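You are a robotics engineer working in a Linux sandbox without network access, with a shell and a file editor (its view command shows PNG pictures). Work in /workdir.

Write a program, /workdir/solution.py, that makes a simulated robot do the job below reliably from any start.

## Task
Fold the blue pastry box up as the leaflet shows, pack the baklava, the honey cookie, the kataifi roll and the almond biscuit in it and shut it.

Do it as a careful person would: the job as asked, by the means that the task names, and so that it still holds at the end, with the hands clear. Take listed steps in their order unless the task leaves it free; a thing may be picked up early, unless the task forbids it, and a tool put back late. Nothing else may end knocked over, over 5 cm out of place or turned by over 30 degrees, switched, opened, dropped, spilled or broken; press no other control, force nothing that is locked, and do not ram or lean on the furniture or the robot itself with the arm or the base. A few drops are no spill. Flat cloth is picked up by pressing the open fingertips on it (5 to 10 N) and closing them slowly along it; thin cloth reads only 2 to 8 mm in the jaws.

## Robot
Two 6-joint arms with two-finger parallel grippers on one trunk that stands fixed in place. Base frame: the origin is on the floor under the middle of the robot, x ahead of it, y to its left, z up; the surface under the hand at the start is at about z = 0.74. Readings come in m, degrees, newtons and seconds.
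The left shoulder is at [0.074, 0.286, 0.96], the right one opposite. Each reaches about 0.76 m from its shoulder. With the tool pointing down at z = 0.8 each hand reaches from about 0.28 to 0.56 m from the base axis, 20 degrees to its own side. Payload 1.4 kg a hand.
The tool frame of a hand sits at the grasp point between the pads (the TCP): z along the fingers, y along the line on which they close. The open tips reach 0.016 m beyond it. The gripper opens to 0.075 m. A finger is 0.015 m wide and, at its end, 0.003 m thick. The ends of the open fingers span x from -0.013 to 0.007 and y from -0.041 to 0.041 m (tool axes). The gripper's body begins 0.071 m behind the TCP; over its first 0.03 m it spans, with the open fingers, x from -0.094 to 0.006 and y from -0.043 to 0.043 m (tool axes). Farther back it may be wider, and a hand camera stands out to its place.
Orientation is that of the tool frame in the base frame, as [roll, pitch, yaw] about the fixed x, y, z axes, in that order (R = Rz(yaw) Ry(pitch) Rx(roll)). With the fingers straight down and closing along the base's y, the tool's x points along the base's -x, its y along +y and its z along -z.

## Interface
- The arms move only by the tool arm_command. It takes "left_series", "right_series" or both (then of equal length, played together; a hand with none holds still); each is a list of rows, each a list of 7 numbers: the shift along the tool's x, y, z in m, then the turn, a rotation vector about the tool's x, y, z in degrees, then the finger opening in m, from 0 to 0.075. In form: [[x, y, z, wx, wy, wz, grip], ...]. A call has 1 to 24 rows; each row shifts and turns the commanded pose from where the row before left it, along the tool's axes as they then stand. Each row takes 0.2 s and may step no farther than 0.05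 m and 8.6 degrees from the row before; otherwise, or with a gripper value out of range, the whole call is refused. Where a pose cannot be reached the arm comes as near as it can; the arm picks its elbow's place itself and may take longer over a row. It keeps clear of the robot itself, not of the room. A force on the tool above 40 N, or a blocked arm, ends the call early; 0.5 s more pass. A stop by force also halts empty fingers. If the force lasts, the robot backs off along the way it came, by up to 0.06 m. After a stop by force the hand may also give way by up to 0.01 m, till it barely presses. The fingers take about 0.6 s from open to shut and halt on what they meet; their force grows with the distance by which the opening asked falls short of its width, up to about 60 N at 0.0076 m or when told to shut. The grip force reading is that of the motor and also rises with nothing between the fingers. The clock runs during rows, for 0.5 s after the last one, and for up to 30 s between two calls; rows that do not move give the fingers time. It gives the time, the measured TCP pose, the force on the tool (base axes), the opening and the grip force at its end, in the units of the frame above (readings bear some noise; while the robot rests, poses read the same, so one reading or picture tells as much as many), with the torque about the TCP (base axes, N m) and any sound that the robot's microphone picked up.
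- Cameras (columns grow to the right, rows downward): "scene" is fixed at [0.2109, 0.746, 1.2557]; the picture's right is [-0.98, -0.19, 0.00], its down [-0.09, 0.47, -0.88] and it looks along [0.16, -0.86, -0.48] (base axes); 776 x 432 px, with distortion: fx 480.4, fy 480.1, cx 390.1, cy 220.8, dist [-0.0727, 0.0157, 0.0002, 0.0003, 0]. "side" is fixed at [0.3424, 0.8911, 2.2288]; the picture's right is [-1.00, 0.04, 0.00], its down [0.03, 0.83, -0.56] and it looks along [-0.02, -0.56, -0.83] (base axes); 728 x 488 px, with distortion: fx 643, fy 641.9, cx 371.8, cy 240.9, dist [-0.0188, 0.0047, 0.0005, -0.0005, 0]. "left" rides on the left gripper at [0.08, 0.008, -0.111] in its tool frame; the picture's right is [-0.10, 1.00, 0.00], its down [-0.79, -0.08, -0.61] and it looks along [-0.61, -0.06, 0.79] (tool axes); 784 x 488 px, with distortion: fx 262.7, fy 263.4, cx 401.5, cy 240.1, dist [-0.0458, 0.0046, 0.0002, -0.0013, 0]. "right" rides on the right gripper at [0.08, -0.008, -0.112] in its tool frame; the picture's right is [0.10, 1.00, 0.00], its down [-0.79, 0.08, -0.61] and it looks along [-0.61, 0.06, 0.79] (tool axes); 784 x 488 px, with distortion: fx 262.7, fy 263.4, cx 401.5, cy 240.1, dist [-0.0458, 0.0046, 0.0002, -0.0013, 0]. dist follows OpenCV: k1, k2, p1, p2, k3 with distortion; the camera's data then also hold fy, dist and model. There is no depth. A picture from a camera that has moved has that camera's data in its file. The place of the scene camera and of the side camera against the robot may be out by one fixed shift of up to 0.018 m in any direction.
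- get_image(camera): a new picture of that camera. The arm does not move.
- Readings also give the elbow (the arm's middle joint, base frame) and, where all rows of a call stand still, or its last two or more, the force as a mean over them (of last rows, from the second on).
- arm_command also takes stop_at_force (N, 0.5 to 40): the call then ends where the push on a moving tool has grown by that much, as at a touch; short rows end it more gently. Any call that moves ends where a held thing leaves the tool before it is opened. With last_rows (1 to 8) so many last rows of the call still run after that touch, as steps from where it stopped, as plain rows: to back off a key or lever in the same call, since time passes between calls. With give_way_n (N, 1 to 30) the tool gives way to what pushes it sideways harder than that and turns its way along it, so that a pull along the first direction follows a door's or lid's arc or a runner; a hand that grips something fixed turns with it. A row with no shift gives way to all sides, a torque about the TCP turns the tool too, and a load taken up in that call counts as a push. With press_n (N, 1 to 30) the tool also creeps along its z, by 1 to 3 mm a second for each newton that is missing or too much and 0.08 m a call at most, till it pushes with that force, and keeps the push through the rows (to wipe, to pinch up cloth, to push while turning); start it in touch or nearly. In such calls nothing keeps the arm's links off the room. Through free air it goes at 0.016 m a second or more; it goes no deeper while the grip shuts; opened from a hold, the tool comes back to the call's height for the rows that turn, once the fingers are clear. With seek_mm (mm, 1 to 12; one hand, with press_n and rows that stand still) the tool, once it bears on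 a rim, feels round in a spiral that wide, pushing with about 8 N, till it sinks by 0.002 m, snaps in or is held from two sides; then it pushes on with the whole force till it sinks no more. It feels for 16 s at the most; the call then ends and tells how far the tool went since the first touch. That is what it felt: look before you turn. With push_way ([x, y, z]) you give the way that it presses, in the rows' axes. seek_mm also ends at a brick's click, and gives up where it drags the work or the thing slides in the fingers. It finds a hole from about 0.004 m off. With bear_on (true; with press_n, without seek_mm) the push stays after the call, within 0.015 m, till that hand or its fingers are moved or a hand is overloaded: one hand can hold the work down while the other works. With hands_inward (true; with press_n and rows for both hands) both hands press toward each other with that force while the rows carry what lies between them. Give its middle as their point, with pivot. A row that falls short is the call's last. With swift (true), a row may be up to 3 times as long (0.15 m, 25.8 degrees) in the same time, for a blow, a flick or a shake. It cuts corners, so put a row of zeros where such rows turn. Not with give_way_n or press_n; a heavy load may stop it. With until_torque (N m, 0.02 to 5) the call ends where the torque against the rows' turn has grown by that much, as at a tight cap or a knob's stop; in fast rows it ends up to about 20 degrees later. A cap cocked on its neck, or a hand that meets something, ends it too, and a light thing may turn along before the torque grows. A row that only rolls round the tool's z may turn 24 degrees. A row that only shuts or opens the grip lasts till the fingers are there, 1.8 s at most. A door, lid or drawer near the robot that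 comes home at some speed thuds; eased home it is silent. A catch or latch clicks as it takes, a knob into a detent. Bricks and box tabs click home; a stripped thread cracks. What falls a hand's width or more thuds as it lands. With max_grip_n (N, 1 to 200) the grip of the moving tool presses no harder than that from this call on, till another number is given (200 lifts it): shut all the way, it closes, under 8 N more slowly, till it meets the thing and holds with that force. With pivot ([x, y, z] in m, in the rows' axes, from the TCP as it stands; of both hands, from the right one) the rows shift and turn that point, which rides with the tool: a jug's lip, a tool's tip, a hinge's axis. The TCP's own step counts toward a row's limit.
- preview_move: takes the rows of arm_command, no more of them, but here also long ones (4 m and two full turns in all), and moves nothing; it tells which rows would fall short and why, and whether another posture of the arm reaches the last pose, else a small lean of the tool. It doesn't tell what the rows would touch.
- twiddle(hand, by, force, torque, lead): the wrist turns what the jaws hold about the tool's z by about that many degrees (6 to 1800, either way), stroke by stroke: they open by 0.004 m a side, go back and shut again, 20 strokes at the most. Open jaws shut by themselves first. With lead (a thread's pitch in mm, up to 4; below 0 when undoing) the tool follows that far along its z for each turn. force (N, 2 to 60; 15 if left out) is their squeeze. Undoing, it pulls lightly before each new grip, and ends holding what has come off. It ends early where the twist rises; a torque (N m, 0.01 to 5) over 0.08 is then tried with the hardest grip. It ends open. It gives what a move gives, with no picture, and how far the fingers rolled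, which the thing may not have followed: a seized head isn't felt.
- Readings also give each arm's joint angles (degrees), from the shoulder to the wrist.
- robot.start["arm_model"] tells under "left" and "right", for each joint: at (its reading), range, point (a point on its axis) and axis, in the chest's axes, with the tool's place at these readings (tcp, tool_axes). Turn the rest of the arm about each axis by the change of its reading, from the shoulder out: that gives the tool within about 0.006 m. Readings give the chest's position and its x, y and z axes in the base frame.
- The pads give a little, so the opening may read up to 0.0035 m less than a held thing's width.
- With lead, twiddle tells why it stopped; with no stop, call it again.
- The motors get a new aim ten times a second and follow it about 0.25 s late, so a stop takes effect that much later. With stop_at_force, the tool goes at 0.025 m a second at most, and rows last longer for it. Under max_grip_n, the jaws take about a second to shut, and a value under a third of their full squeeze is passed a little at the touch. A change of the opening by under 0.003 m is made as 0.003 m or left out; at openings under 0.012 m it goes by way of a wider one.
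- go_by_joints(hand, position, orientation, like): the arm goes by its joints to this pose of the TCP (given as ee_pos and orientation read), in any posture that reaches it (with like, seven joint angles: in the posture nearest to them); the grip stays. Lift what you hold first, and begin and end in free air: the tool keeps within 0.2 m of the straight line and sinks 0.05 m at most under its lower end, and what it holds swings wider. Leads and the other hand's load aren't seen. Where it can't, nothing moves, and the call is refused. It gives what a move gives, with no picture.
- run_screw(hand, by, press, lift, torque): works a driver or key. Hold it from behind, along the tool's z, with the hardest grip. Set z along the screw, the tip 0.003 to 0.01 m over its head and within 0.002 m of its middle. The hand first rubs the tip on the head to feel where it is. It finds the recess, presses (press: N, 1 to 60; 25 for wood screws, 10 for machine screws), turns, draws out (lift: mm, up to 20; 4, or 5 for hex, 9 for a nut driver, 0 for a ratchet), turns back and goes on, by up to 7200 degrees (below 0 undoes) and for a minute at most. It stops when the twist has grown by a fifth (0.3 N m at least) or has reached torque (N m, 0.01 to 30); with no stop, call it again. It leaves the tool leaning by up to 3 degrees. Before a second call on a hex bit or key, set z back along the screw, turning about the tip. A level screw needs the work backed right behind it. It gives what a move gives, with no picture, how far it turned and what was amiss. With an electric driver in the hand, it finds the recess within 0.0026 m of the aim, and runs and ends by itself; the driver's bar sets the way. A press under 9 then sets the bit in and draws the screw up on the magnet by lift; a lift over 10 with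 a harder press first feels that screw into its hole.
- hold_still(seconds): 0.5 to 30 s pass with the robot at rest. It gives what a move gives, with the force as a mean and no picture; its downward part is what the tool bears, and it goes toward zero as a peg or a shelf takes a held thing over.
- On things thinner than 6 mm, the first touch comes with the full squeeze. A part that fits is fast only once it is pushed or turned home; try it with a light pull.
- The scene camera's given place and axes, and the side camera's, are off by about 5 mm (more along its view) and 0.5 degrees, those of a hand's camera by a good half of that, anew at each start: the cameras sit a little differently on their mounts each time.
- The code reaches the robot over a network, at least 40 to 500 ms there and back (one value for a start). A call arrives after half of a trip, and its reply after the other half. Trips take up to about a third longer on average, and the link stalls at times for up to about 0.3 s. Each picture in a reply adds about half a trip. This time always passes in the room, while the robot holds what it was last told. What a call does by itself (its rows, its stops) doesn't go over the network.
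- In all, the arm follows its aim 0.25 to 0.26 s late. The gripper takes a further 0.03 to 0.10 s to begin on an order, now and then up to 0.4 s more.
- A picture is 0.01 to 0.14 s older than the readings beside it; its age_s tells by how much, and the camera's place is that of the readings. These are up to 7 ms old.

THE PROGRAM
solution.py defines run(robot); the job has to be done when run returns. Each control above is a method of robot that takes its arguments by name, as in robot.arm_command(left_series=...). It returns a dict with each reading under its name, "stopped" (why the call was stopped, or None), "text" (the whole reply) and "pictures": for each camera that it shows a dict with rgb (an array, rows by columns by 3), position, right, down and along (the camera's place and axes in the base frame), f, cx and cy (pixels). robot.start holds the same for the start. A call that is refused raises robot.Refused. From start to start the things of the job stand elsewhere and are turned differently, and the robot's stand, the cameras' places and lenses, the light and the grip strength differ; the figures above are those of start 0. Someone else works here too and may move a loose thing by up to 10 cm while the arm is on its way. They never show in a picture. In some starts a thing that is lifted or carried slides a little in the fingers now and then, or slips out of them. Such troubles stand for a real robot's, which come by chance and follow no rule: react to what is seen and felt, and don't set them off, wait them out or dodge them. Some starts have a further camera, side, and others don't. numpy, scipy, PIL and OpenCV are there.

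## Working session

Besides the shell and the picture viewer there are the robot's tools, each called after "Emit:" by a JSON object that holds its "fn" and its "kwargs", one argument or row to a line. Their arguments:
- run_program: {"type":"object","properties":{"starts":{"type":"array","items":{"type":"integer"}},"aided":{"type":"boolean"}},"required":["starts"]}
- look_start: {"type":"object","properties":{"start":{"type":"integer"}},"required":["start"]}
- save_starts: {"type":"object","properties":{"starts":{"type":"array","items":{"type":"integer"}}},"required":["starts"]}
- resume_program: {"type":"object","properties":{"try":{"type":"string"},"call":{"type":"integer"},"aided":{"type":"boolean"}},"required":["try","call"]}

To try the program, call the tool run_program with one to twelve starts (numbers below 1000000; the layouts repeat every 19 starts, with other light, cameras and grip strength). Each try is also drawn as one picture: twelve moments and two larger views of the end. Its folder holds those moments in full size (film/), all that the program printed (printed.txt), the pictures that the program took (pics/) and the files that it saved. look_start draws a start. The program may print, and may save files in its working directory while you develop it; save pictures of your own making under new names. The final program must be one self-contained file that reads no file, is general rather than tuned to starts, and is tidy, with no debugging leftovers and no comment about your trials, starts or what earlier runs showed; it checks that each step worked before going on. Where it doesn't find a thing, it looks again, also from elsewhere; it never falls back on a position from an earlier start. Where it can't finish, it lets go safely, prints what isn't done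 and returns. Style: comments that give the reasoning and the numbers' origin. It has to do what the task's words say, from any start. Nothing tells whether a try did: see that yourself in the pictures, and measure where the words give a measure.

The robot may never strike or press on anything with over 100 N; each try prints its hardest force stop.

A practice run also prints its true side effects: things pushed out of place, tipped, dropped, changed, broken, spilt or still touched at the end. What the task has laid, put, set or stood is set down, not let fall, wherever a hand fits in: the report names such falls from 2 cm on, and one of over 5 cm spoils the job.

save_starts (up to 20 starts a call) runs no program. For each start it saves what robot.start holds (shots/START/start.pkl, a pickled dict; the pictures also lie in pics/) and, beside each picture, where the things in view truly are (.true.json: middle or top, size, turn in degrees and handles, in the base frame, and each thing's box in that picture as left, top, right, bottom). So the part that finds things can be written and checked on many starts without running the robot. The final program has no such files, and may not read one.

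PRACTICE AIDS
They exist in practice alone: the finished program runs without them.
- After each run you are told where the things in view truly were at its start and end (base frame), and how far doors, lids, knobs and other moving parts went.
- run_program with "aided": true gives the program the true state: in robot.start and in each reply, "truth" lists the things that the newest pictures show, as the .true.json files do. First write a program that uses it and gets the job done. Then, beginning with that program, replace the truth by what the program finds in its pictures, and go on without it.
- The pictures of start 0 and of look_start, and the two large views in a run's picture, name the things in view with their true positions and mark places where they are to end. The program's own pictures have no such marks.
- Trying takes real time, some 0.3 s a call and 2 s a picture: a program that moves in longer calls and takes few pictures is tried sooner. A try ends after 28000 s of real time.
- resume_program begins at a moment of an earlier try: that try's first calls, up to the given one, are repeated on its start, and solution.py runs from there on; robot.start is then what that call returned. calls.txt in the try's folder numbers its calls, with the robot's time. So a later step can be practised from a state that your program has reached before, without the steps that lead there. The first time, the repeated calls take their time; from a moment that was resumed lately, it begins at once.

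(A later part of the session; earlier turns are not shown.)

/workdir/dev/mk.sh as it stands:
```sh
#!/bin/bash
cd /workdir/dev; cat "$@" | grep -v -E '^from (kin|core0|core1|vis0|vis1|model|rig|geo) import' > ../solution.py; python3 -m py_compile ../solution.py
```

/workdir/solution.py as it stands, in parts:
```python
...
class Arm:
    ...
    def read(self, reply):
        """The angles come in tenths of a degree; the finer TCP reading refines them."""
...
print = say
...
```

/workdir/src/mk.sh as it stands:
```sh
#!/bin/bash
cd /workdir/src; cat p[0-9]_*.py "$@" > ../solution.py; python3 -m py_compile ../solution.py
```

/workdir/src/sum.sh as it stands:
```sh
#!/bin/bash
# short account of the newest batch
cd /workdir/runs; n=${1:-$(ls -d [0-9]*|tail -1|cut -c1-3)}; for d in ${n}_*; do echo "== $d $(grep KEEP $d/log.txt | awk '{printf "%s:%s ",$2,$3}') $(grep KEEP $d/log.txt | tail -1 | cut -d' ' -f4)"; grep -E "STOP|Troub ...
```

Emit:
{"fn": "run_program", "kwargs": {
  "starts": [46,51,55,38,41,62],
  "aided": true
}}

```text
start 46: the program ran to its end; ended at 819 s after 497 calls; force stops 0; side effects: none; picture: runs/104_start46/film.png
truly, at the start (base frame, m): blue pastry box middle [0.28, 0.101, 0.741], turned -80.0 degrees; baklava middle [0.497, 0.416, 0.759], turned 136.0 degrees; blue pastry box inside top [0.284, 0.102, 0.742], turned -80.0 degrees; honey cookie middle [0.44, 0.365, 0.759], turned 129.0 degrees; kataifi roll middle [0.445, -0.247, 0.759], turned 176.0 degrees; almond biscuit middle [0.446, -0.323, 0.759], turned -177.0 degrees; brass thumb nut middle [0.22, 0.635, 0.752], turned -90.0 degrees; hopper lid middle [0.39, 0.605, 0.754], turned 0.0 degrees; brass thumb nut middle [0.22, 0.7, 0.752], turned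 -90.0 degrees; white batter hopper middle [0.415, 0.69, 0.768], turned 0.0 degrees; oblong sweet dish middle [0.445, -0.285, 0.745], turned -179.0 degrees; oblong sweet dish middle [0.469, 0.39, 0.745], turned 132.0 degrees; blue pastry box left inner wall middle [0.248, 0.278, 0.741], turned to 0.0 degrees (shut 90.0, open 0.0); brass nozzle middle [0.235, 0.91, 0.768], turned -90.0 degrees; blue pastry box left wall top middle [0.252, 0.252, 0.741], turned to 0.0 degrees (shut 90.0, open 0.0); blue pastry box left back ear middle [0.334, 0.235, 0.741], turned to 0.0 degrees (shut 90.0, open 0.0)
truly, at the end (base frame, m): blue pastry box middle [0.386, 0.03, 0.741], turned -92.0 degrees; baklava middle [0.405, 0.049, 0.756], turned 177.0 degrees; blue pastry box inside top [0.39, 0.03, 0.742], turned -92.0 degrees; honey cookie middle [0.376, 0.094, 0.756], turned 178.0 degrees; kataifi roll middle [0.403, 0.007, 0.756], turned 178.0 degrees; almond biscuit middle [0.366, -0.034, 0.756], turned 177.0 degrees; blue pastry box left wall top middle [0.39, 0.128, 0.791], turned to 89.5 degrees (shut 90.0, open 0.0); blue pastry box right wall top middle [0.382, -0.069, 0.791], turned to 89.2 degrees (shut 90.0, open 0.0); blue pastry box left front ear middle [0.359, 0.13, 0.765], turned to 89.5 degrees (shut 90.0, open 0.0); blue pastry box left outer wall middle [0.39, 0.131, 0.766], turned to 89.5 degrees (shut 90.0, open 0.0); blue pastry box left lid wing middle [0.388, 0.119, 0.771], turned to 98.9 degrees (shut 90.0, open 0.0); blue pastry box left inner wall middle [0.39, 0.126, 0.767], turned to 90.0 degrees (shut 90.0, open 0.0); blue pastry box right front ear middle [0.351, -0.068, 0.765], turned to 89.5 degrees (shut 90.0, open 0.0); blue pastry box right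 outer wall middle [0.381, -0.071, 0.766], turned to 89.5 degrees (shut 90.0, open 0.0); blue pastry box right lid wing middle [0.381, -0.06, 0.771], turned to 98.4 degrees (shut 90.0, open 0.0); blue pastry box right inner wall middle [0.382, -0.066, 0.767], turned to 90.0 degrees (shut 90.0, open 0.0)
truly, parts that move: blue pastry box left inner wall turns from 90 (shut) to 0 (open) degrees: 0 at the start, 0 to 107.4 on the way, 90 at the end; blue pastry box left wall top turns from 90 (shut) to 0 (open) degrees: 0 at the start, -0.2 to 102.9 on the way, 89.5 at the end; blue pastry box left back ear turns from 90 (shut) to 0 (open) degrees: 0 at the start, -1.3 to 172 on the way, 89.5 at the end; blue pastry box right inner wall turns from 90 (shut) to 0 (open) degrees: 0 at the start, 0 to 108.3 on the way, 90 at the end; blue pastry box back wall turns from 90 (shut) to 0 (open) degrees: -0 at the start, -0 to 91.5 on the way, 91.4 at the end; blue pastry box right wall top turns from 90 (shut) to 0 (open) degrees: 0 at the start, -0.2 to 102.5 on the way, 89.2 at the end; blue pastry box right outer wall turns from 90 (shut) to 0 (open) degrees: 0 at the start, 0 to 90.6 on the way, 89.5 at the end; blue pastry box lid turns from 90 (shut) to 0 (open) degrees: -0 at the start, -55.8 to 90.9 on the way, 90.9 at the end

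start 51: the program ran to its end; ended at 751 s after 465 calls; force stops 0; side effects: none; picture: runs/104_start51/film.png
truly, at the start (base frame, m): blue pastry box middle [0.529, -0.062, 0.741], turned 99.0 degrees; baklava middle [0.492, 0.413, 0.759], turned -150.0 degrees; blue pastry box inside top [0.525, -0.063, 0.742], turned 99.0 degrees; honey cookie middle [0.525, 0.345, 0.759], turned -157.0 degrees; kataifi roll middle [0.299, -0.358, 0.759], turned -106.0 degrees; almond biscuit middle [0.374, -0.373, 0.759], turned -99.0 degrees; brass thumb nut middle [0.27, 0.585, 0.752], turned -90.0 degrees; hopper lid middle [0.44, 0.555, 0.754], turned 0.0 degrees; brass thumb nut middle [0.27, 0.65, 0.752], turned -90.0 degrees; white batter hopper middle [0.465, 0.64, 0.768], turned 0.0 degrees; blue pastry box tuck flap middle [0.301, -0.098, 0.741], turned to -0.0 degrees (shut 90.0, open 0.0); blue pastry box lid middle [0.375, -0.086, 0.741], turned to -0.0 degrees (shut 90.0, open 0.0); blue pastry box left lid wing middle [0.39, -0.196, 0.741], turned to 0.0 degrees (shut 90.0, open 0.0); oblong sweet dish middle [0.508, 0.379, 0.745], turned -154.0 degrees; blue pastry box back wall middle [0.451, -0.074, 0.741], turned to -0.0 degrees (shut 90.0, open 0.0); blue pastry box right lid wing middle [0.356, 0.023, 0.741], turned to 0.0 degrees (shut 90.0, open 0.0)
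truly, at the end (base frame, m): blue pastry box middle [0.402, -0.002, 0.741], turned -89.0 degrees; baklava middle [0.416, 0.02, 0.756], turned -178.0 degrees; blue pastry box inside top [0.406, -0.002, 0.742], turned -89.0 degrees; honey cookie middle [0.387, 0.063, 0.756], turned -179.0 degrees; kataifi roll middle [0.425, -0.023, 0.756], turned 178.0 degrees; almond biscuit middle [0.389, -0.067, 0.756], turned -179.0 degrees; blue pastry box left wall top middle [0.4, 0.096, 0.791], turned to 89.5 degrees (shut 90.0, open 0.0); blue pastry box right wall top middle [0.404, -0.101, 0.791], turned to 89.0 degrees (shut 90.0, open 0.0); blue pastry box right front ear middle [0.373, -0.102, 0.765], turned to 89.5 degrees (shut 90.0, open 0.0); blue pastry box left front ear middle [0.369, 0.096, 0.765], turned to 89.5 degrees (shut 90.0, open 0.0); blue pastry box right outer wall middle [0.404, -0.103, 0.766], turned to 89.5 degrees (shut 90.0, open 0.0); blue pastry box left outer wall middle [0.4, 0.099, 0.766], turned to 89.5 degrees (shut 90.0, open 0.0); blue pastry box right lid wing middle [0.402, -0.094, 0.771], turned to 94.6 degrees (shut 90.0, open 0.0); blue pastry box left lid wing middle [0.399, 0.087, 0.771], turned to 97.9 degrees (shut 90.0, open 0.0); blue pastry box right inner wall middle [0.404, -0.098, 0.767], turned to 90.3 degrees (shut 90.0, open 0.0); blue pastry box left inner wall middle [0.4, 0.093, 0.767], turned to 89.8 degrees (shut 90.0, open 0.0)
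truly, parts that move: blue pastry box tuck flap turns from 90 (shut) to 0 (open) degrees: -0 at the start, -1.4 to 124.9 on the way, 88.7 at the end; blue pastry box lid turns from 90 (shut) to 0 (open) degrees: -0 at the start, -57.6 to 90.8 on the way, 90.8 at the end; blue pastry box left lid wing turns from 90 (shut) to 0 (open) degrees: 0 at the start, 0 to 172 on the way, 97.9 at the end; blue pastry box back wall turns from 90 (shut) to 0 (open) degrees: -0 at the start, -0.2 to 91.5 on the way, 91.5 at the end; blue pastry box right lid wing turns from 90 (shut) to 0 (open) degrees: 0 at the start, -1 to 167 on the way, 94.6 at the end; blue pastry box right back ear turns from 90 (shut) to 0 (open) degrees: 0 at the start, -0.1 to 172 on the way, 89.5 at the end; blue pastry box left back ear turns from 90 (shut) to 0 (open) degrees: 0 at the start, 0 to 172 on the way, 89.5 at the end; blue pastry box right inner wall turns from 90 (shut) to 0 (open) degrees: 0 at the start, -0.1 to 105.7 on the way, 90.3 at the end

start 55: the program ran to its end; ended at 714 s after 419 calls; force stops 0; side effects: none; picture: runs/104_start55/film.png
truly, at the start (base frame, m): blue pastry box middle [0.398, -0.048, 0.741], turned -125.0 degrees; baklava middle [0.639, 0.276, 0.759], turned 122.0 degrees; blue pastry box inside top [0.401, -0.05, 0.742], turned -125.0 degrees; honey cookie middle [0.571, 0.241, 0.759], turned 115.0 degrees; kataifi roll middle [0.498, -0.395, 0.759], turned -65.0 degrees; almond biscuit middle [0.564, -0.357, 0.759], turned -58.0 degrees; blue pastry box right back ear middle [0.39, -0.192, 0.741], turned to 0.0 degrees (shut 90.0, open 0.0); blue pastry box right outer wall middle [0.325, -0.151, 0.741], turned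 to 0.0 degrees (shut 90.0, open 0.0); blue pastry box right wall top middle [0.309, -0.173, 0.741], turned to 0.0 degrees (shut 90.0, open 0.0); blue pastry box right inner wall middle [0.293, -0.195, 0.741], turned to 0.0 degrees (shut 90.0, open 0.0); blue pastry box right lid wing middle [0.462, -0.23, 0.741], turned to 0.0 degrees (shut 90.0, open 0.0); blue pastry box right front ear middle [0.265, -0.102, 0.741], turned to -0.0 degrees (shut 90.0, open 0.0); blue pastry box back wall middle [0.462, -0.094, 0.741], turned to -0.0 degrees (shut 90.0, open 0.0); brass thumb nut middle [0.32, 0.485, 0.752], turned -90.0 degrees; blue pastry box lid middle [0.525, -0.139, 0.741], turned to -0.0 degrees (shut 90.0, open 0.0); blue pastry box front wall middle [0.334, -0.003, 0.741], turned to 0.0 degrees (shut 90.0, open 0.0)
truly, at the end (base frame, m): blue pastry box middle [0.411, 0.006, 0.741], turned -89.0 degrees; baklava middle [0.421, 0.026, 0.756], turned -179.0 degrees; blue pastry box inside top [0.415, 0.006, 0.742], turned -89.0 degrees; honey cookie middle [0.396, 0.068, 0.756], turned -180.0 degrees; blue pastry box right wall top middle [0.412, -0.093, 0.791], turned to 89.1 degrees (shut 90.0, open 0.0); blue pastry box left wall top middle [0.409, 0.104, 0.791], turned to 89.9 degrees (shut 90.0, open 0.0); blue pastry box right front ear middle [0.382, -0.093, 0.765], turned to 89.5 degrees (shut 90.0, open 0.0); blue pastry box left front ear middle [0.378, 0.104, 0.765], turned to 89.5 degrees (shut 90.0, open 0.0); blue pastry box right outer wall middle [0.412, -0.095, 0.766], turned to 89.5 degrees (shut 90.0, open 0.0); blue pastry box left outer wall middle [0.409, 0.107, 0.766], turned to 89.5 degrees (shut 90.0, open 0.0); blue pastry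 box right lid wing middle [0.411, -0.084, 0.771], turned to 98.8 degrees (shut 90.0, open 0.0); blue pastry box left lid wing middle [0.408, 0.096, 0.771], turned to 97.5 degrees (shut 90.0, open 0.0); blue pastry box right inner wall middle [0.412, -0.09, 0.767], turned to 90.1 degrees (shut 90.0, open 0.0); blue pastry box left inner wall middle [0.409, 0.102, 0.767], turned to 89.6 degrees (shut 90.0, open 0.0); blue pastry box right back ear middle [0.442, -0.092, 0.764], turned to 89.5 degrees (shut 90.0, open 0.0); blue pastry box left back ear middle [0.439, 0.105, 0.764], turned to 89.5 degrees (shut 90.0, open 0.0)
truly, parts that move: blue pastry box right back ear turns from 90 (shut) to 0 (open) degrees: 0 at the start, 0 to 172 on the way, 89.5 at the end; blue pastry box right outer wall turns from 90 (shut) to 0 (open) degrees: 0 at the start, 0 to 90.6 on the way, 89.5 at the end; blue pastry box right wall top turns from 90 (shut) to 0 (open) degrees: 0 at the start, 0 to 102 on the way, 89.1 at the end; blue pastry box right inner wall turns from 90 (shut) to 0 (open) degrees: 0 at the start, 0 to 108.9 on the way, 90.1 at the end; blue pastry box right lid wing turns from 90 (shut) to 0 (open) degrees: 0 at the start, -1 to 172 on the way, 98.8 at the end; blue pastry box right front ear turns from 90 (shut) to 0 (open) degrees: -0 at the start, -38.4 to 172 on the way, 89.5 at the end; blue pastry box back wall turns from 90 (shut) to 0 (open) degrees: -0 at the start, -0 to 91.5 on the way, 91.4 at the end; blue pastry box lid turns from 90 (shut) to 0 (open) degrees: -0 at the start, -56.6 to 90.8 on the way, 90.8 at the end

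start 38: the program ran to its end; ended at 1121 s after 566 calls; force stops 0; side effects: none; picture: runs/104_start38/film.png
truly, at the start (base frame, m): blue pastry box middle [0.27, -0.106, 0.741], turned -91.0 degrees; baklava middle [0.339, 0.242, 0.759], turned -33.0 degrees; blue pastry box inside top [0.274, -0.107, 0.742], turned -91.0 degrees; honey cookie middle [0.385, 0.302, 0.759], turned -40.0 degrees; kataifi roll middle [0.322, -0.395, 0.76], turned 66.0 degrees; almond biscuit middle [0.25, -0.37, 0.76], turned 73.0 degrees; blue pastry box left wall top middle [0.273, 0.047, 0.741], turned to -0.0 degrees (shut 90.0, open 0.0); blue pastry box left inner wall middle [0.274, 0.074, 0.741], turned to -0.0 degrees (shut 90.0, open 0.0); blue pastry box left outer wall middle [0.273, 0.019, 0.741], turned to -0.0 degrees (shut 90.0, open 0.0); blue pastry box left front ear middle [0.196, 0.017, 0.741], turned to 0.0 degrees (shut 90.0, open 0.0); blue pastry box left back ear middle [0.35, 0.014, 0.741], turned to -0.0 degrees (shut 90.0, open 0.0); blue pastry box left lid wing middle [0.43, 0.001, 0.741], turned to -0.0 degrees (shut 90.0, open 0.0); blue pastry box front wall middle [0.192, -0.105, 0.741], turned to 0.0 degrees (shut 90.0, open 0.0); blue pastry box right back ear middle [0.345, -0.229, 0.741], turned to -0.0 degrees (shut 90.0, open 0.0); blue pastry box back wall middle [0.349, -0.108, 0.741], turned to -0.0 degrees (shut 90.0, open 0.0); blue pastry box right outer wall middle [0.268, -0.232, 0.741], turned to -0.0 degrees (shut 90.0, open 0.0)
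truly, at the end (base frame, m): blue pastry box middle [0.396, -0.064, 0.741], turned -89.0 degrees; baklava middle [0.412, -0.044, 0.756], turned 0.0 degrees; blue pastry box inside top [0.4, -0.064, 0.742], turned -89.0 degrees; honey cookie middle [0.381, -0.002, 0.756], turned -1.0 degrees; kataifi roll middle [0.415, -0.089, 0.756], turned 1.0 degrees; almond biscuit middle [0.384, -0.13, 0.756], turned 1.0 degrees; blue pastry box left wall top middle [0.395, 0.034, 0.791], turned to 88.5 degrees (shut 90.0, open 0.0); blue pastry box right wall top middle [0.397, -0.163, 0.791], turned to 89.4 degrees (shut 90.0, open 0.0); blue pastry box left front ear middle [0.364, 0.034, 0.765], turned to 89.5 degrees (shut 90.0, open 0.0); blue pastry box left outer wall middle [0.395, 0.037, 0.766], turned to 89.5 degrees (shut 90.0, open 0.0); blue pastry box left lid wing middle [0.394, 0.025, 0.771], turned to 99.0 degrees (shut 90.0, open 0.0); blue pastry box left inner wall middle [0.395, 0.032, 0.767], turned to 90.7 degrees (shut 90.0, open 0.0); blue pastry box right front ear middle [0.367, -0.163, 0.765], turned to 89.5 degrees (shut 90.0, open 0.0); blue pastry box right outer wall middle [0.397, -0.165, 0.766], turned to 89.5 degrees (shut 90.0, open 0.0); blue pastry box right lid wing middle [0.396, -0.154, 0.771], turned to 97.6 degrees (shut 90.0, open 0.0); blue pastry box right inner wall middle [0.397, -0.16, 0.767], turned to 89.8 degrees (shut 90.0, open 0.0)
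truly, parts that move: blue pastry box left wall top turns from 90 (shut) to 0 (open) degrees: -0 at the start, -0 to 102.9 on the way, 88.5 at the end; blue pastry box left inner wall turns from 90 (shut) to 0 (open) degrees: -0 at the start, -0.1 to 107 on the way, 90.7 at the end; blue pastry box left outer wall turns from 90 (shut) to 0 (open) degrees: -0 at the start, -0.1 to 90.5 on the way, 89.5 at the end; blue pastry box left front ear turns from 90 (shut) to 0 (open) degrees: 0 at the start, -27.7 to 172 on the way, 89.5 at the end; blue pastry box left back ear turns from 90 (shut) to 0 (open) degrees: -0 at the start, -1.2 to 172 on the way, 89.5 at the end; blue pastry box left lid wing turns from 90 (shut) to 0 (open) degrees: -0 at the start, -0 to 172 on the way, 99 at the end; blue pastry box front wall turns from 90 (shut) to 0 (open) degrees: 0 at the start, 0 to 150 on the way, 89 at the end; blue pastry box right back ear turns from 90 (shut) to 0 (open) degrees: -0 at the start, -0 to 172 on the way, 89.5 at the end

start 41: the program ran to its end; ended at 737 s after 414 calls; force stops 0; side effects: none; picture: runs/104_start41/film.png
truly, at the start (base frame, m): blue pastry box middle [0.409, 0.01, 0.741], turned -125.0 degrees; baklava middle [0.655, 0.378, 0.759], turned 178.0 degrees; blue pastry box inside top [0.413, 0.007, 0.742], turned -125.0 degrees; honey cookie middle [0.647, 0.303, 0.759], turned 171.0 degrees; kataifi roll middle [0.51, -0.361, 0.759], turned 81.0 degrees; almond biscuit middle [0.434, -0.355, 0.759], turned 88.0 degrees; brass thumb nut middle [0.32, 0.535, 0.752], turned -90.0 degrees; brass thumb nut middle [0.32, 0.6, 0.752], turned -90.0 degrees; hopper lid middle [0.49, 0.505, 0.754],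 turned 0.0 degrees; white batter hopper middle [0.515, 0.59, 0.768], turned 0.0 degrees; blue pastry box right front ear middle [0.276, -0.045, 0.741], turned to -0.0 degrees (shut 90.0, open 0.0); blue pastry box right inner wall middle [0.305, -0.137, 0.741], turned to 0.0 degrees (shut 90.0, open 0.0); blue pastry box right wall top middle [0.32, -0.115, 0.741], turned to 0.0 degrees (shut 90.0, open 0.0); blue pastry box right outer wall middle [0.336, -0.093, 0.741], turned to 0.0 degrees (shut 90.0, open 0.0); blue pastry box right back ear middle [0.401, -0.134, 0.741], turned to 0.0 degrees (shut 90.0, open 0.0); blue pastry box front wall middle [0.346, 0.055, 0.741], turned to 0.0 degrees (shut 90.0, open 0.0)
truly, at the end (base frame, m): blue pastry box middle [0.402, -0.009, 0.741], turned -90.0 degrees; baklava middle [0.417, 0.012, 0.756], turned 179.0 degrees; blue pastry box inside top [0.406, -0.009, 0.742], turned -90.0 degrees; honey cookie middle [0.389, 0.054, 0.756], turned 180.0 degrees; kataifi roll middle [0.416, -0.03, 0.756], turned 0.0 degrees; almond biscuit middle [0.386, -0.073, 0.756], turned -1.0 degrees; blue pastry box left wall top middle [0.402, 0.09, 0.791], turned to 89.9 degrees (shut 90.0, open 0.0); blue pastry box right wall top middle [0.402, -0.108, 0.791], turned to 90.8 degrees (shut 90.0, open 0.0); blue pastry box left front ear middle [0.371, 0.089, 0.765], turned to 89.9 degrees (shut 90.0, open 0.0); blue pastry box right front ear middle [0.371, -0.108, 0.765], turned to 89.5 degrees (shut 90.0, open 0.0); blue pastry box left outer wall middle [0.402, 0.092, 0.766], turned to 89.5 degrees (shut 90.0, open 0.0); blue pastry box right outer wall middle [0.402, -0.11, 0.766], turned to 89.5 degrees (shut 90.0, open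 0.0); blue pastry box left lid wing middle [0.4, 0.08, 0.771], turned to 99.0 degrees (shut 90.0, open 0.0); blue pastry box left inner wall middle [0.402, 0.087, 0.766], turned to 90.3 degrees (shut 90.0, open 0.0); blue pastry box right lid wing middle [0.4, -0.099, 0.771], turned to 98.2 degrees (shut 90.0, open 0.0); blue pastry box right inner wall middle [0.402, -0.105, 0.766], turned to 88.3 degrees (shut 90.0, open 0.0)
truly, parts that move: blue pastry box right front ear turns from 90 (shut) to 0 (open) degrees: -0 at the start, -52.7 to 172 on the way, 89.5 at the end; blue pastry box right inner wall turns from 90 (shut) to 0 (open) degrees: 0 at the start, 0 to 104.8 on the way, 88.3 at the end; blue pastry box right wall top turns from 90 (shut) to 0 (open) degrees: 0 at the start, -0.3 to 102.7 on the way, 90.8 at the end; blue pastry box right outer wall turns from 90 (shut) to 0 (open) degrees: 0 at the start, -0.1 to 90.6 on the way, 89.5 at the end; blue pastry box right back ear turns from 90 (shut) to 0 (open) degrees: 0 at the start, 0 to 172 on the way, 89.5 at the end; blue pastry box front wall turns from 90 (shut) to 0 (open) degrees: 0 at the start, 0 to 155.8 on the way, 89.1 at the end; blue pastry box left front ear turns from 90 (shut) to 0 (open) degrees: -0 at the start, -52.7 to 172 on the way, 89.9 at the end; blue pastry box right lid wing turns from 90 (shut) to 0 (open) degrees: 0 at the start, -1.5 to 171.2 on the way, 98.2 at the end

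start 62: the program ran to its end; ended at 797 s after 451 calls; force stops 0; side effects: none; picture: runs/104_start62/film.png
truly, at the start (base frame, m): blue pastry box middle [0.398, -0.065, 0.741], turned -73.0 degrees; baklava middle [0.565, 0.388, 0.759], turned -102.0 degrees; blue pastry box inside top [0.402, -0.064, 0.742], turned -73.0 degrees; honey cookie middle [0.638, 0.367, 0.759], turned -109.0 degrees; kataifi roll middle [0.514, -0.342, 0.759], turned 120.0 degrees; almond biscuit middle [0.452, -0.386, 0.759], turned 127.0 degrees; brass thumb nut middle [0.32, 0.585, 0.752], turned -90.0 degrees; blue pastry box front wall middle [0.323, -0.088, 0.741], turned to 0.0 degrees (shut 90.0, open 0.0); brass thumb nut middle [0.32, 0.65, 0.752], turned -90.0 degrees; blue pastry box right front ear middle [0.359, -0.204, 0.741], turned to -0.0 degrees (shut 90.0, open 0.0); blue pastry box left front ear middle [0.289, 0.029, 0.741], turned to -0.0 degrees (shut 90.0, open 0.0); hopper lid middle [0.49, 0.555, 0.754], turned 0.0 degrees; blue pastry box right outer wall middle [0.434, -0.186, 0.741], turned to 0.0 degrees (shut 90.0, open 0.0); blue pastry box left outer wall middle [0.362, 0.055, 0.741], turned to 0.0 degrees (shut 90.0, open 0.0); blue pastry box right wall top middle [0.442, -0.212, 0.741], turned to 0.0 degrees (shut 90.0, open 0.0); blue pastry box left wall top middle [0.354, 0.081, 0.741], turned to 0.0 degrees (shut 90.0, open 0.0)
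truly, at the end (base frame, m): blue pastry box middle [0.401, -0.001, 0.741], turned -91.0 degrees; blue pastry box inside top [0.405, -0.001, 0.742], turned -91.0 degrees; honey cookie middle [0.386, 0.061, 0.756], turned 179.0 degrees; kataifi roll middle [0.418, -0.025, 0.756], turned 179.0 degrees; almond biscuit middle [0.381, -0.066, 0.756], turned 179.0 degrees; blue pastry box left wall top middle [0.402, 0.098, 0.791], turned to 89.2 degrees (shut 90.0, open 0.0); blue pastry box right wall top middle [0.399, -0.1, 0.791], turned to 89.9 degrees (shut 90.0, open 0.0); blue pastry box left front ear middle [0.372, 0.098, 0.765], turned to 89.5 degrees (shut 90.0, open 0.0); blue pastry box left outer wall middle [0.402, 0.1, 0.766], turned to 89.5 degrees (shut 90.0, open 0.0); blue pastry box left lid wing middle [0.401, 0.089, 0.771], turned to 98.0 degrees (shut 90.0, open 0.0); blue pastry box right front ear middle [0.368, -0.099, 0.765], turned to 89.5 degrees (shut 90.0, open 0.0); blue pastry box left inner wall middle [0.402, 0.095, 0.767], turned to 90.0 degrees (shut 90.0, open 0.0); blue pastry box right outer wall middle [0.399, -0.102, 0.766], turned to 89.5 degrees (shut 90.0, open 0.0); blue pastry box right lid wing middle [0.398, -0.09, 0.771], turned to 99.4 degrees (shut 90.0, open 0.0); blue pastry box right inner wall middle [0.399, -0.097, 0.767], turned to 89.3 degrees (shut 90.0, open 0.0); blue pastry box left back ear middle [0.432, 0.097, 0.764], turned to 89.5 degrees (shut 90.0, open 0.0)
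truly, parts that move: blue pastry box front wall turns from 90 (shut) to 0 (open) degrees: 0 at the start, 0 to 149.8 on the way, 89.1 at the end; blue pastry box right front ear turns from 90 (shut) to 0 (open) degrees: -0 at the start, -27.7 to 172 on the way, 89.5 at the end; blue pastry box left front ear turns from 90 (shut) to 0 (open) degrees: -0 at the start, -27.7 to 172 on the way, 89.5 at the end; blue pastry box right outer wall turns from 90 (shut) to 0 (open) degrees: 0 at the start, -0.3 to 90.6 on the way, 89.5 at the end; blue pastry box left outer wall turns from 90 (shut) to 0 (open) degrees: 0 at the start, -0.1 to 90.5 on the way, 89.5 at the end; blue pastry box right wall top turns from 90 (shut) to 0 (open) degrees: 0 at the start, -0.1 to 101.5 on the way, 89.9 at the end; blue pastry box left wall top turns from 90 (shut) to 0 (open) degrees: 0 at the start, 0 to 103.1 on the way, 89.2 at the end; blue pastry box left inner wall turns from 90 (shut) to 0 (open) degrees: 0 at the start, 0 to 107.2 on the way, 90 at the end
```

```bash
cd /workdir/src; ./sum.sh
```

```text
== 104_start38 0:73 1:108 2:175 3:217 4:299 5:344 6:383 7:403 8:423 9:441 10:463 11:484 12:515 13:546 14:566  t=1120
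== 104_start41 0:54 1:89 2:123 3:155 4:187 5:222 6:251 7:271 8:291 9:309 10:331 11:352 12:373 13:394 14:414  t=736
== 104_start46 0:65 1:124 2:170 3:212 4:244 5:279 6:308 7:328 8:348 9:366 10:388 11:435 12:456 13:477 14:497  t=818
  STOP 396 stopped in row 3 (left hand): the held thing left the tool; the commanded pose is now the measured one
Trouble: a move was stopped
== 104_start51 0:91 1:138 2:172 3:204 4:237 5:272 6:301 7:321 8:341 9:359 10:380 11:401 12:423 13:445 14:465  t=751
 NOFIT4 31 m86/311 at [410, 20] -105.0 err [-112, 44] 36.1  
== 104_start55 0:54 1:101 2:124 3:156 4:189 5:224 6:253 7:273 8:293 9:311 10:333 11:355 12:377 13:399 14:419  t=714
== 104_start62 0:54 1:113 2:147 3:190 4:222 5:257 6:286 7:306 8:326 9:344 10:365 11:387 12:410 13:431 14:451  t=796
```

```bash
cd /workdir/runs; sed -n '/KEEP 1 /,/KEEP 6 /p' 104_start38/log.txt | cut -c1-150; sed -n '/KEEP 10 /,/KEEP 11 /p' 104_start46/log.txt | cut -c1-150; head -16 104_start51/log.txt | cut -c1-130 | grep -v find
```

```text
KEEP 1 108 t=188
# raise the front wall
 slid 7 to [350, -10] 35.0 goal [350, -10, 35]
 look4 118 m704/17 at [313, -23] 18.5 err [1, 0] -0.1  ba34
 slid 4 to [340, -40] 40.0 goal [340, -40, 40]
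 look4 129 m666/14 at [330, -44] 36.8 err [1, 0] 0.1  
 slid 2 to [350, -30] 40.0 goal [350, -30, 40]
 look4 140 m682/13 at [357, -33] 40.3 err [0, 0] -0.1  
 slid 1 to [350, -30] 40.0 goal [350, -30, 40]
 look4 151 m670/12 at [348, -30] 39.6 err [0, 0] 0.0  
 look2 159 m211/14 at [350, -31] 39.8 err [1, -1] -0.1  fr24/22
 look2 162 m236/15 at [349, -31] 39.8 err [-1, -1] -0.7  fr125/125
 look4 175 m784/12 at [355, -29] 40.3 err [0, 0] -0.2  fr88 rfe-13/-12 lfe-12/-12
KEEP 2 175 t=329
# fold in the right ears
 slid 8 to [350, -60] 0.0 goal [350, -60, 0]
 look4 185 m740/20 at [351, -60] 0.3 err [1, -1] -0.2  
 look2 190 m261/16 at [350, -58] -0.1 err [0, 0] -0.5  
 look2 196 m204/9 at [350, -59] 0.1 err [0, 0] -0.3  fr86/72 rfe95
 look4 217 m774/19 at [351, -61] -0.3 err [1, 0] -0.0  rfe95/101 rbe89/90
KEEP 3 217 t=430
# fold in the left ears
 slid 1 to [360, -60] 0.0 goal [360, -60, 0]
 look4 227 m778/17 at [355, -59] 0.1 err [0, 0] -0.2  rfe95/101
 slid 1 to [360, -60] 0.0 goal [360, -60, 0]
 look4 237 m776/17 at [355, -58] 0.4 err [0, 0] -0.1  rfe95/101
 slid 1 to [360, -60] 0.0 goal [360, -60, 0]
 look4 247 m782/17 at [354, -56] 0.6 err [0, -1] 0.1  rfe95/101
 slid 1 to [360, -60] 0.0 goal [360, -60, 0]
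 look4 257 m784/17 at [355, -57] 0.7 err [1, -1] 0.0  rfe95/101
 slid 1 to [350, -60] -5.0 goal [350, -60, -5]
 look4 267 m813/20 at [350, -59] -5.2 err [1, -1] -0.1  rfe95/101
 look2 272 m255/15 at [349, -59] -4.9 err [0, -1] 0.2  
 look2 278 m198/14 at [349, -58] -5.1 err [0, 0] -0.0  fr87/71 rfe95/101 lfe95
 look4 299 m878/19 at [350, -59] -5.0 err [1, -1] 0.1  rfe95/101 lfe95/101 lbe90/90
KEEP 4 299 t=611
# lock the right end
 slid 1 to [360, -50] 0.0 goal [360, -50, 0]
 look4 309 m821/16 at [357, -49] 0.0 err [0, -1] -0.2  rfe95/101 lfe94/101
 look2 313 m256/17 at [357, -49] 0.4 err [0, -1] 0.1  rfe95/101 lfe94/101
 look2 320 m325/8 at [358, -50] -0.3 err [0, -1] -0.0  ba91/91
 look2 329 m265/10 at [358, -48] -0.6 err [1, 0] 0.1  ro47 rt5/15 ri14/1
   334 ['heard: click, click']
 look4 344 m846/7 at [358, -48] -0.9 err [0, 0] -0.2  ro90/90 rt89/90 ri90/91
KEEP 5 344 t=696
# lock the left end
 slid 3 to [390, -60] 0.0 goal [390, -60, 0]
 look4 354 m842/12 at [387, -57] 0.4 err [1, -1] -0.2  
 look2 359 m303/4 at [387, -58] 0.5 err [0, 0] 0.0  
 look2 368 m289/6 at [388, -61] 0.1 err [0, 0] -0.3  lo48 lt5/21 li20/1
   373 ['heard: click, click']
 look4 383 m811/17 at [389, -62] 0.1 err [0, 0] -0.2  lo89/90 lt89/89 li90/91
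KEEP 6 383 t=769
KEEP 10 388 t=664
# pack the honey cookie
 plan [448, 364] yaw -50 tool -50 pitch 28 gap 56 haz 0.00
 find1 391 hon [0, 2] -4 c0.83
 find1 391 hon [0, 2] -4 c0.92
  STOP 396 stopped in row 3 (left hand): the held thing left the tool; the commanded pose is now the measured one
Trouble: a move was stopped
 look4 406 m830/4 at [394, 30] -2.1 err [0, 0] -0.0  
 find3 413 hon [0, 0] -2 c0.91
 plan [446, 365] yaw -50 tool -50 pitch 28 gap 56 haz 0.00
 find1 416 hon [0, 1] -4 c0.81
 find1 416 hon [-1, 2] -5 c0.91
 find1 426 hon [2, -3] 6 c0.55
 in box honey cookie [-64, -12, 16] 0 0
 look4 435 m830/5 at [394, 30] -2.3 err [0, 0] -0.0  
KEEP 11 435 t=726
 cal 10 [528, -62, 741] -171.2 ([-1, 0, 1], np.float64(-0.1))
 listed alm [374, -370] hon [523, 345] bak [494, 415] kat [298, -357]
 slid 34 to [410, 20] -105.0 goal [370, 0, 0]
 NOFIT4 31 m86/311 at [410, 20] -105.0 err [-112, 44] 36.1  
 look4 31 m849/13 at [521, -24] -141.0 err [-1, 0] 0.1  
 slid 33 to [410, 30] -100.0 goal [370, 0, 0]
 look4 43 m775/9 at [423, 48] -99.9 err [0, 0] -0.0  
 slid 20 to [380, 0] -35.0 goal [370, 0, 0]
 look4 55 m798/12 at [381, 6] -52.5 err [0, 0] -0.1  
 slid 10 to [360, 0] -5.0 goal [370, 0, 0]
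 look4 67 m829/16 at [371, 5] -9.0 err [1, 0] 0.0  
 cal 26 [369, 4, 741] -8.9 ([-2, -1, 1], np.float64(-0.0))
```

```bash
cd /workdir/src; ./mk.sh; python3 -m pyflakes ../solution.py 2>&1 | head; wc -l ../solution.py; awk 'length>120{print FILENAME":"FNR": "$0}' p[0-9]_*.py | cut -c1-190; python3 - <<'EOF'
import ast,re
s=open('/workdir/solution.py').read(); t=ast.parse(s)
for n in ast.walk(t):
    if isinstance(n,(ast.FunctionDef,ast.ClassDef)) and len(re.findall(r'\b%s\b'%n.name,s))<2: print('unused',n.name)
for n in t.body:
    if isinstance(n,ast.Assign):
        for x in ast.walk(n.targets[0]):
            if isinstance(x,ast.Name) and len(re.findall(r'\b%s\b'%x.id,s))<2: print('unused',x.id)
for a in set(re.findall(r'self\.(\w+)',s)):
    if len(re.findall(r'\b%s\b'%a,s))<2: print('attr',a)
print([n.name for c in t.body for n in ([c]+(c.body if isinstance(c,ast.ClassDef) else [])) if isinstance(n,(ast.FunctionDef,ast.ClassDef)) and not ast.get_docstring(n) and n.end_lineno-n.lineno>5 and n.name!='__init__'])
EOF
```

```text
python3.13: No module named pyflakes
1901 ../solution.py
p1_arms.py:376:                 if self.carrying or stops > 4 or not row or not any(why in stop for why in ['left the tool', *pressing]):
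p2_carton.py:160:         colours = np.dstack([blue, total / (np.median(wood) if wood.size > 1000 else 300), warmth, rgb[..., 0] - rgb[..., 1]])
p2_carton.py:167:             parts += [[(x, side * (self.width / 2 + y), z) for z, xs, thick in FINGER[i:i + 2] for x in xs for y in (0, thick)]
p2_carton.py:325:                 core &= cv2.fillConvexPoly(0 * mask, cv2.convexHull((view.project(corners) / 4).astype(np.int32)), 1) == 0
p4_bench.py:133:             for (reach, free), tilt in itertools.product(((0.008, loose), (0.025, loose), (0.008, every), (0.04, every)), tilts):
p4_bench.py:171:             if score[-1] > score.max() - 0.005 - 0.002 * attempt or (abs(wrap(goal - poses[-1]) / POSE_STEP) < 0.35).all():
p4_bench.py:190:             tracks.append(in_reach([Hand(self.rig.arms[side], carton).way(wall.at(0.045, 0.041), turn, 0.0006, spot=PAD, rows=2)
p4_bench.py:211:                      for u, v in ((0.17, 0), (0.115, -0.072), (0.11, 0.075), (0.09, 0.165), (0.04, 0.215), (0.04, -0.07))]
p4_bench.py:218:                 track, sink = in_reach([Way(hand.arm, point, turn, 0, force=force, rows=2) for point, force in zip(points, forces)])
p4_bench.py:224:         best, choices = (0, []), [[([hold] * len(cartons), 0)] if hold and hold.arm is hand.arm else self.tracks(hand, cartons)
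p5_folds.py:124:                              face(90, np.interp(angle, [50, 100, 170], [-45, -25, -18]), np.interp(angle, [50, 100], [35, 40])),
p5_folds.py:125:                              np.interp(angle, [30, 100], [0.075, 0.028]), 1, force * Panel('front', max(angle, 45)).inward)
p5_folds.py:159:             ear, knots = Panel('right front ear', min(self.angles['front'], 90), angle), [-55, 0, 30, 60, 90, 120, 150, 175]
p5_folds.py:170:             return hand.way(np.maximum(point, (-1, -1, 0.003)), lean(0, 20, np.interp(angle, [60, 120], [30, 15])), 0.04, -1,
p5_folds.py:176:             self.move(*[touch(angle, max(angle - 100, 0) / 75) for angle in steps(173, 72, 15)], touch(72, 0, rise=rise))
p5_folds.py:203:         self.move(behind(start, 0.06), *[behind(angle) for angle in (start, *steps(start, 88, 9))], behind(97, push=0.5, rows=2))
p5_folds.py:260:             return hand.way(flap.at(-0.012, out, -off), lean(0, np.interp(outer + curl, [0, 80], [20, 30]), 30), 0.04, -1,
p5_folds.py:267:         self.move(level.but(rows=4), behind(5, 28, off=0.012).but(rows=3), behind(14, 30, off=0.006), behind(24, 32), behind(35, 34))
p5_folds.py:337:             self.move(*[grip(angle) for angle in steps(106, 65, 8)], grip(65, 0.03, rows=3), grip(65, 0.03, 0.1734, 0.065))
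p5_folds.py:376:                               ['back', 'front'] + ears, lambda ears=ears: bent(62, 'front', *ears)() and not self.tipped))
p5_folds.py:380:                               ['back', 'lid'] + end, lambda side=side, end=end: self.tabs[side] > 1 and bent(60, *end)()))
p6_pastries.py:46:             pale = np.interp(tint, [0.22, 0.38, 0.55, 0.8], [0, 1, 1, 0]) * np.interp(colours[..., 1], [0.8, 1.1], [0, 1])
p7_pack.py:41:             views = self.views([(0.33, out, 0.2, (0, 0, 0)), (0.43, out, 0.19, (55, 10, 0)), (0.47, out, 0.19, (-25, 15, 0))])
p7_pack.py:57:         return 0.2 * max(2 - margin, 0) + 300 * max(0.008 - room.min(), 0) + np.clip(20 * (0.015 - beside.min()), 0, 0.6)
p7_pack.py:93:         level = self.carton.place[2] + (0.063 if abs(self.in_carton(pastry)[0]) > 0.17 else 0.09)  # over its neighbour or a wall
p7_pack.py:100:             grip = Way(hand.arm, pastry.place + GRIP_LEVEL * Z, tool(pastry.yaw + yaw + twist, pitch), gap, spot=PAD, rows=2)
p7_pack.py:118:                       for seen in find_pastries(views, pastry.place, 0.025, anywhere)[:1] if seen.distance(pastry) < 0.011]
p7_pack.py:149:             for leg in ([], [above.but(rows=3)], [beside], [hand.way((0.15, -0.015, 0.092), lean(0, max(pitch, 22)), spot=PAD),
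p7_pack.py:150:                                                             over(0.092, 0), over(0.06, 0.3), over(0.05), over(down, rows=4)]):
p7_pack.py:157:                 self.move(hand.here(max(above.point[2] - arm.way.point[2], 0) * Z, gap=0), above, grip.but(gap=0, rows=3))
p7_pack.py:176:             return right.way(top.at(-0.01, out, -off) + rise * Z, face(90, roll, 30), gap, -1, push * top.inward, rows=rows)
p7_pack.py:201:             self.move(*[on_tuck(half, tuck, np.interp(tuck, [61, 115], [4, -20]), 1, 0.003) for tuck in steps(55, 115, 9)])
p7_pack.py:202:             self.move(*[on_tuck(lid, 115, np.interp(lid, [half, 66], [-20, -32]), 0.2, 0.001) for lid in steps(half, 62, 6)])
p7_pack.py:234:                 self.drag([Carton(carton.place + 0.01 * i * away / np.linalg.norm(away), carton.yaw) for i in range(6)], hold)
unused run
['weight_torques', 'offset', 'apply', 'sight', 'close_end', 'run']
```

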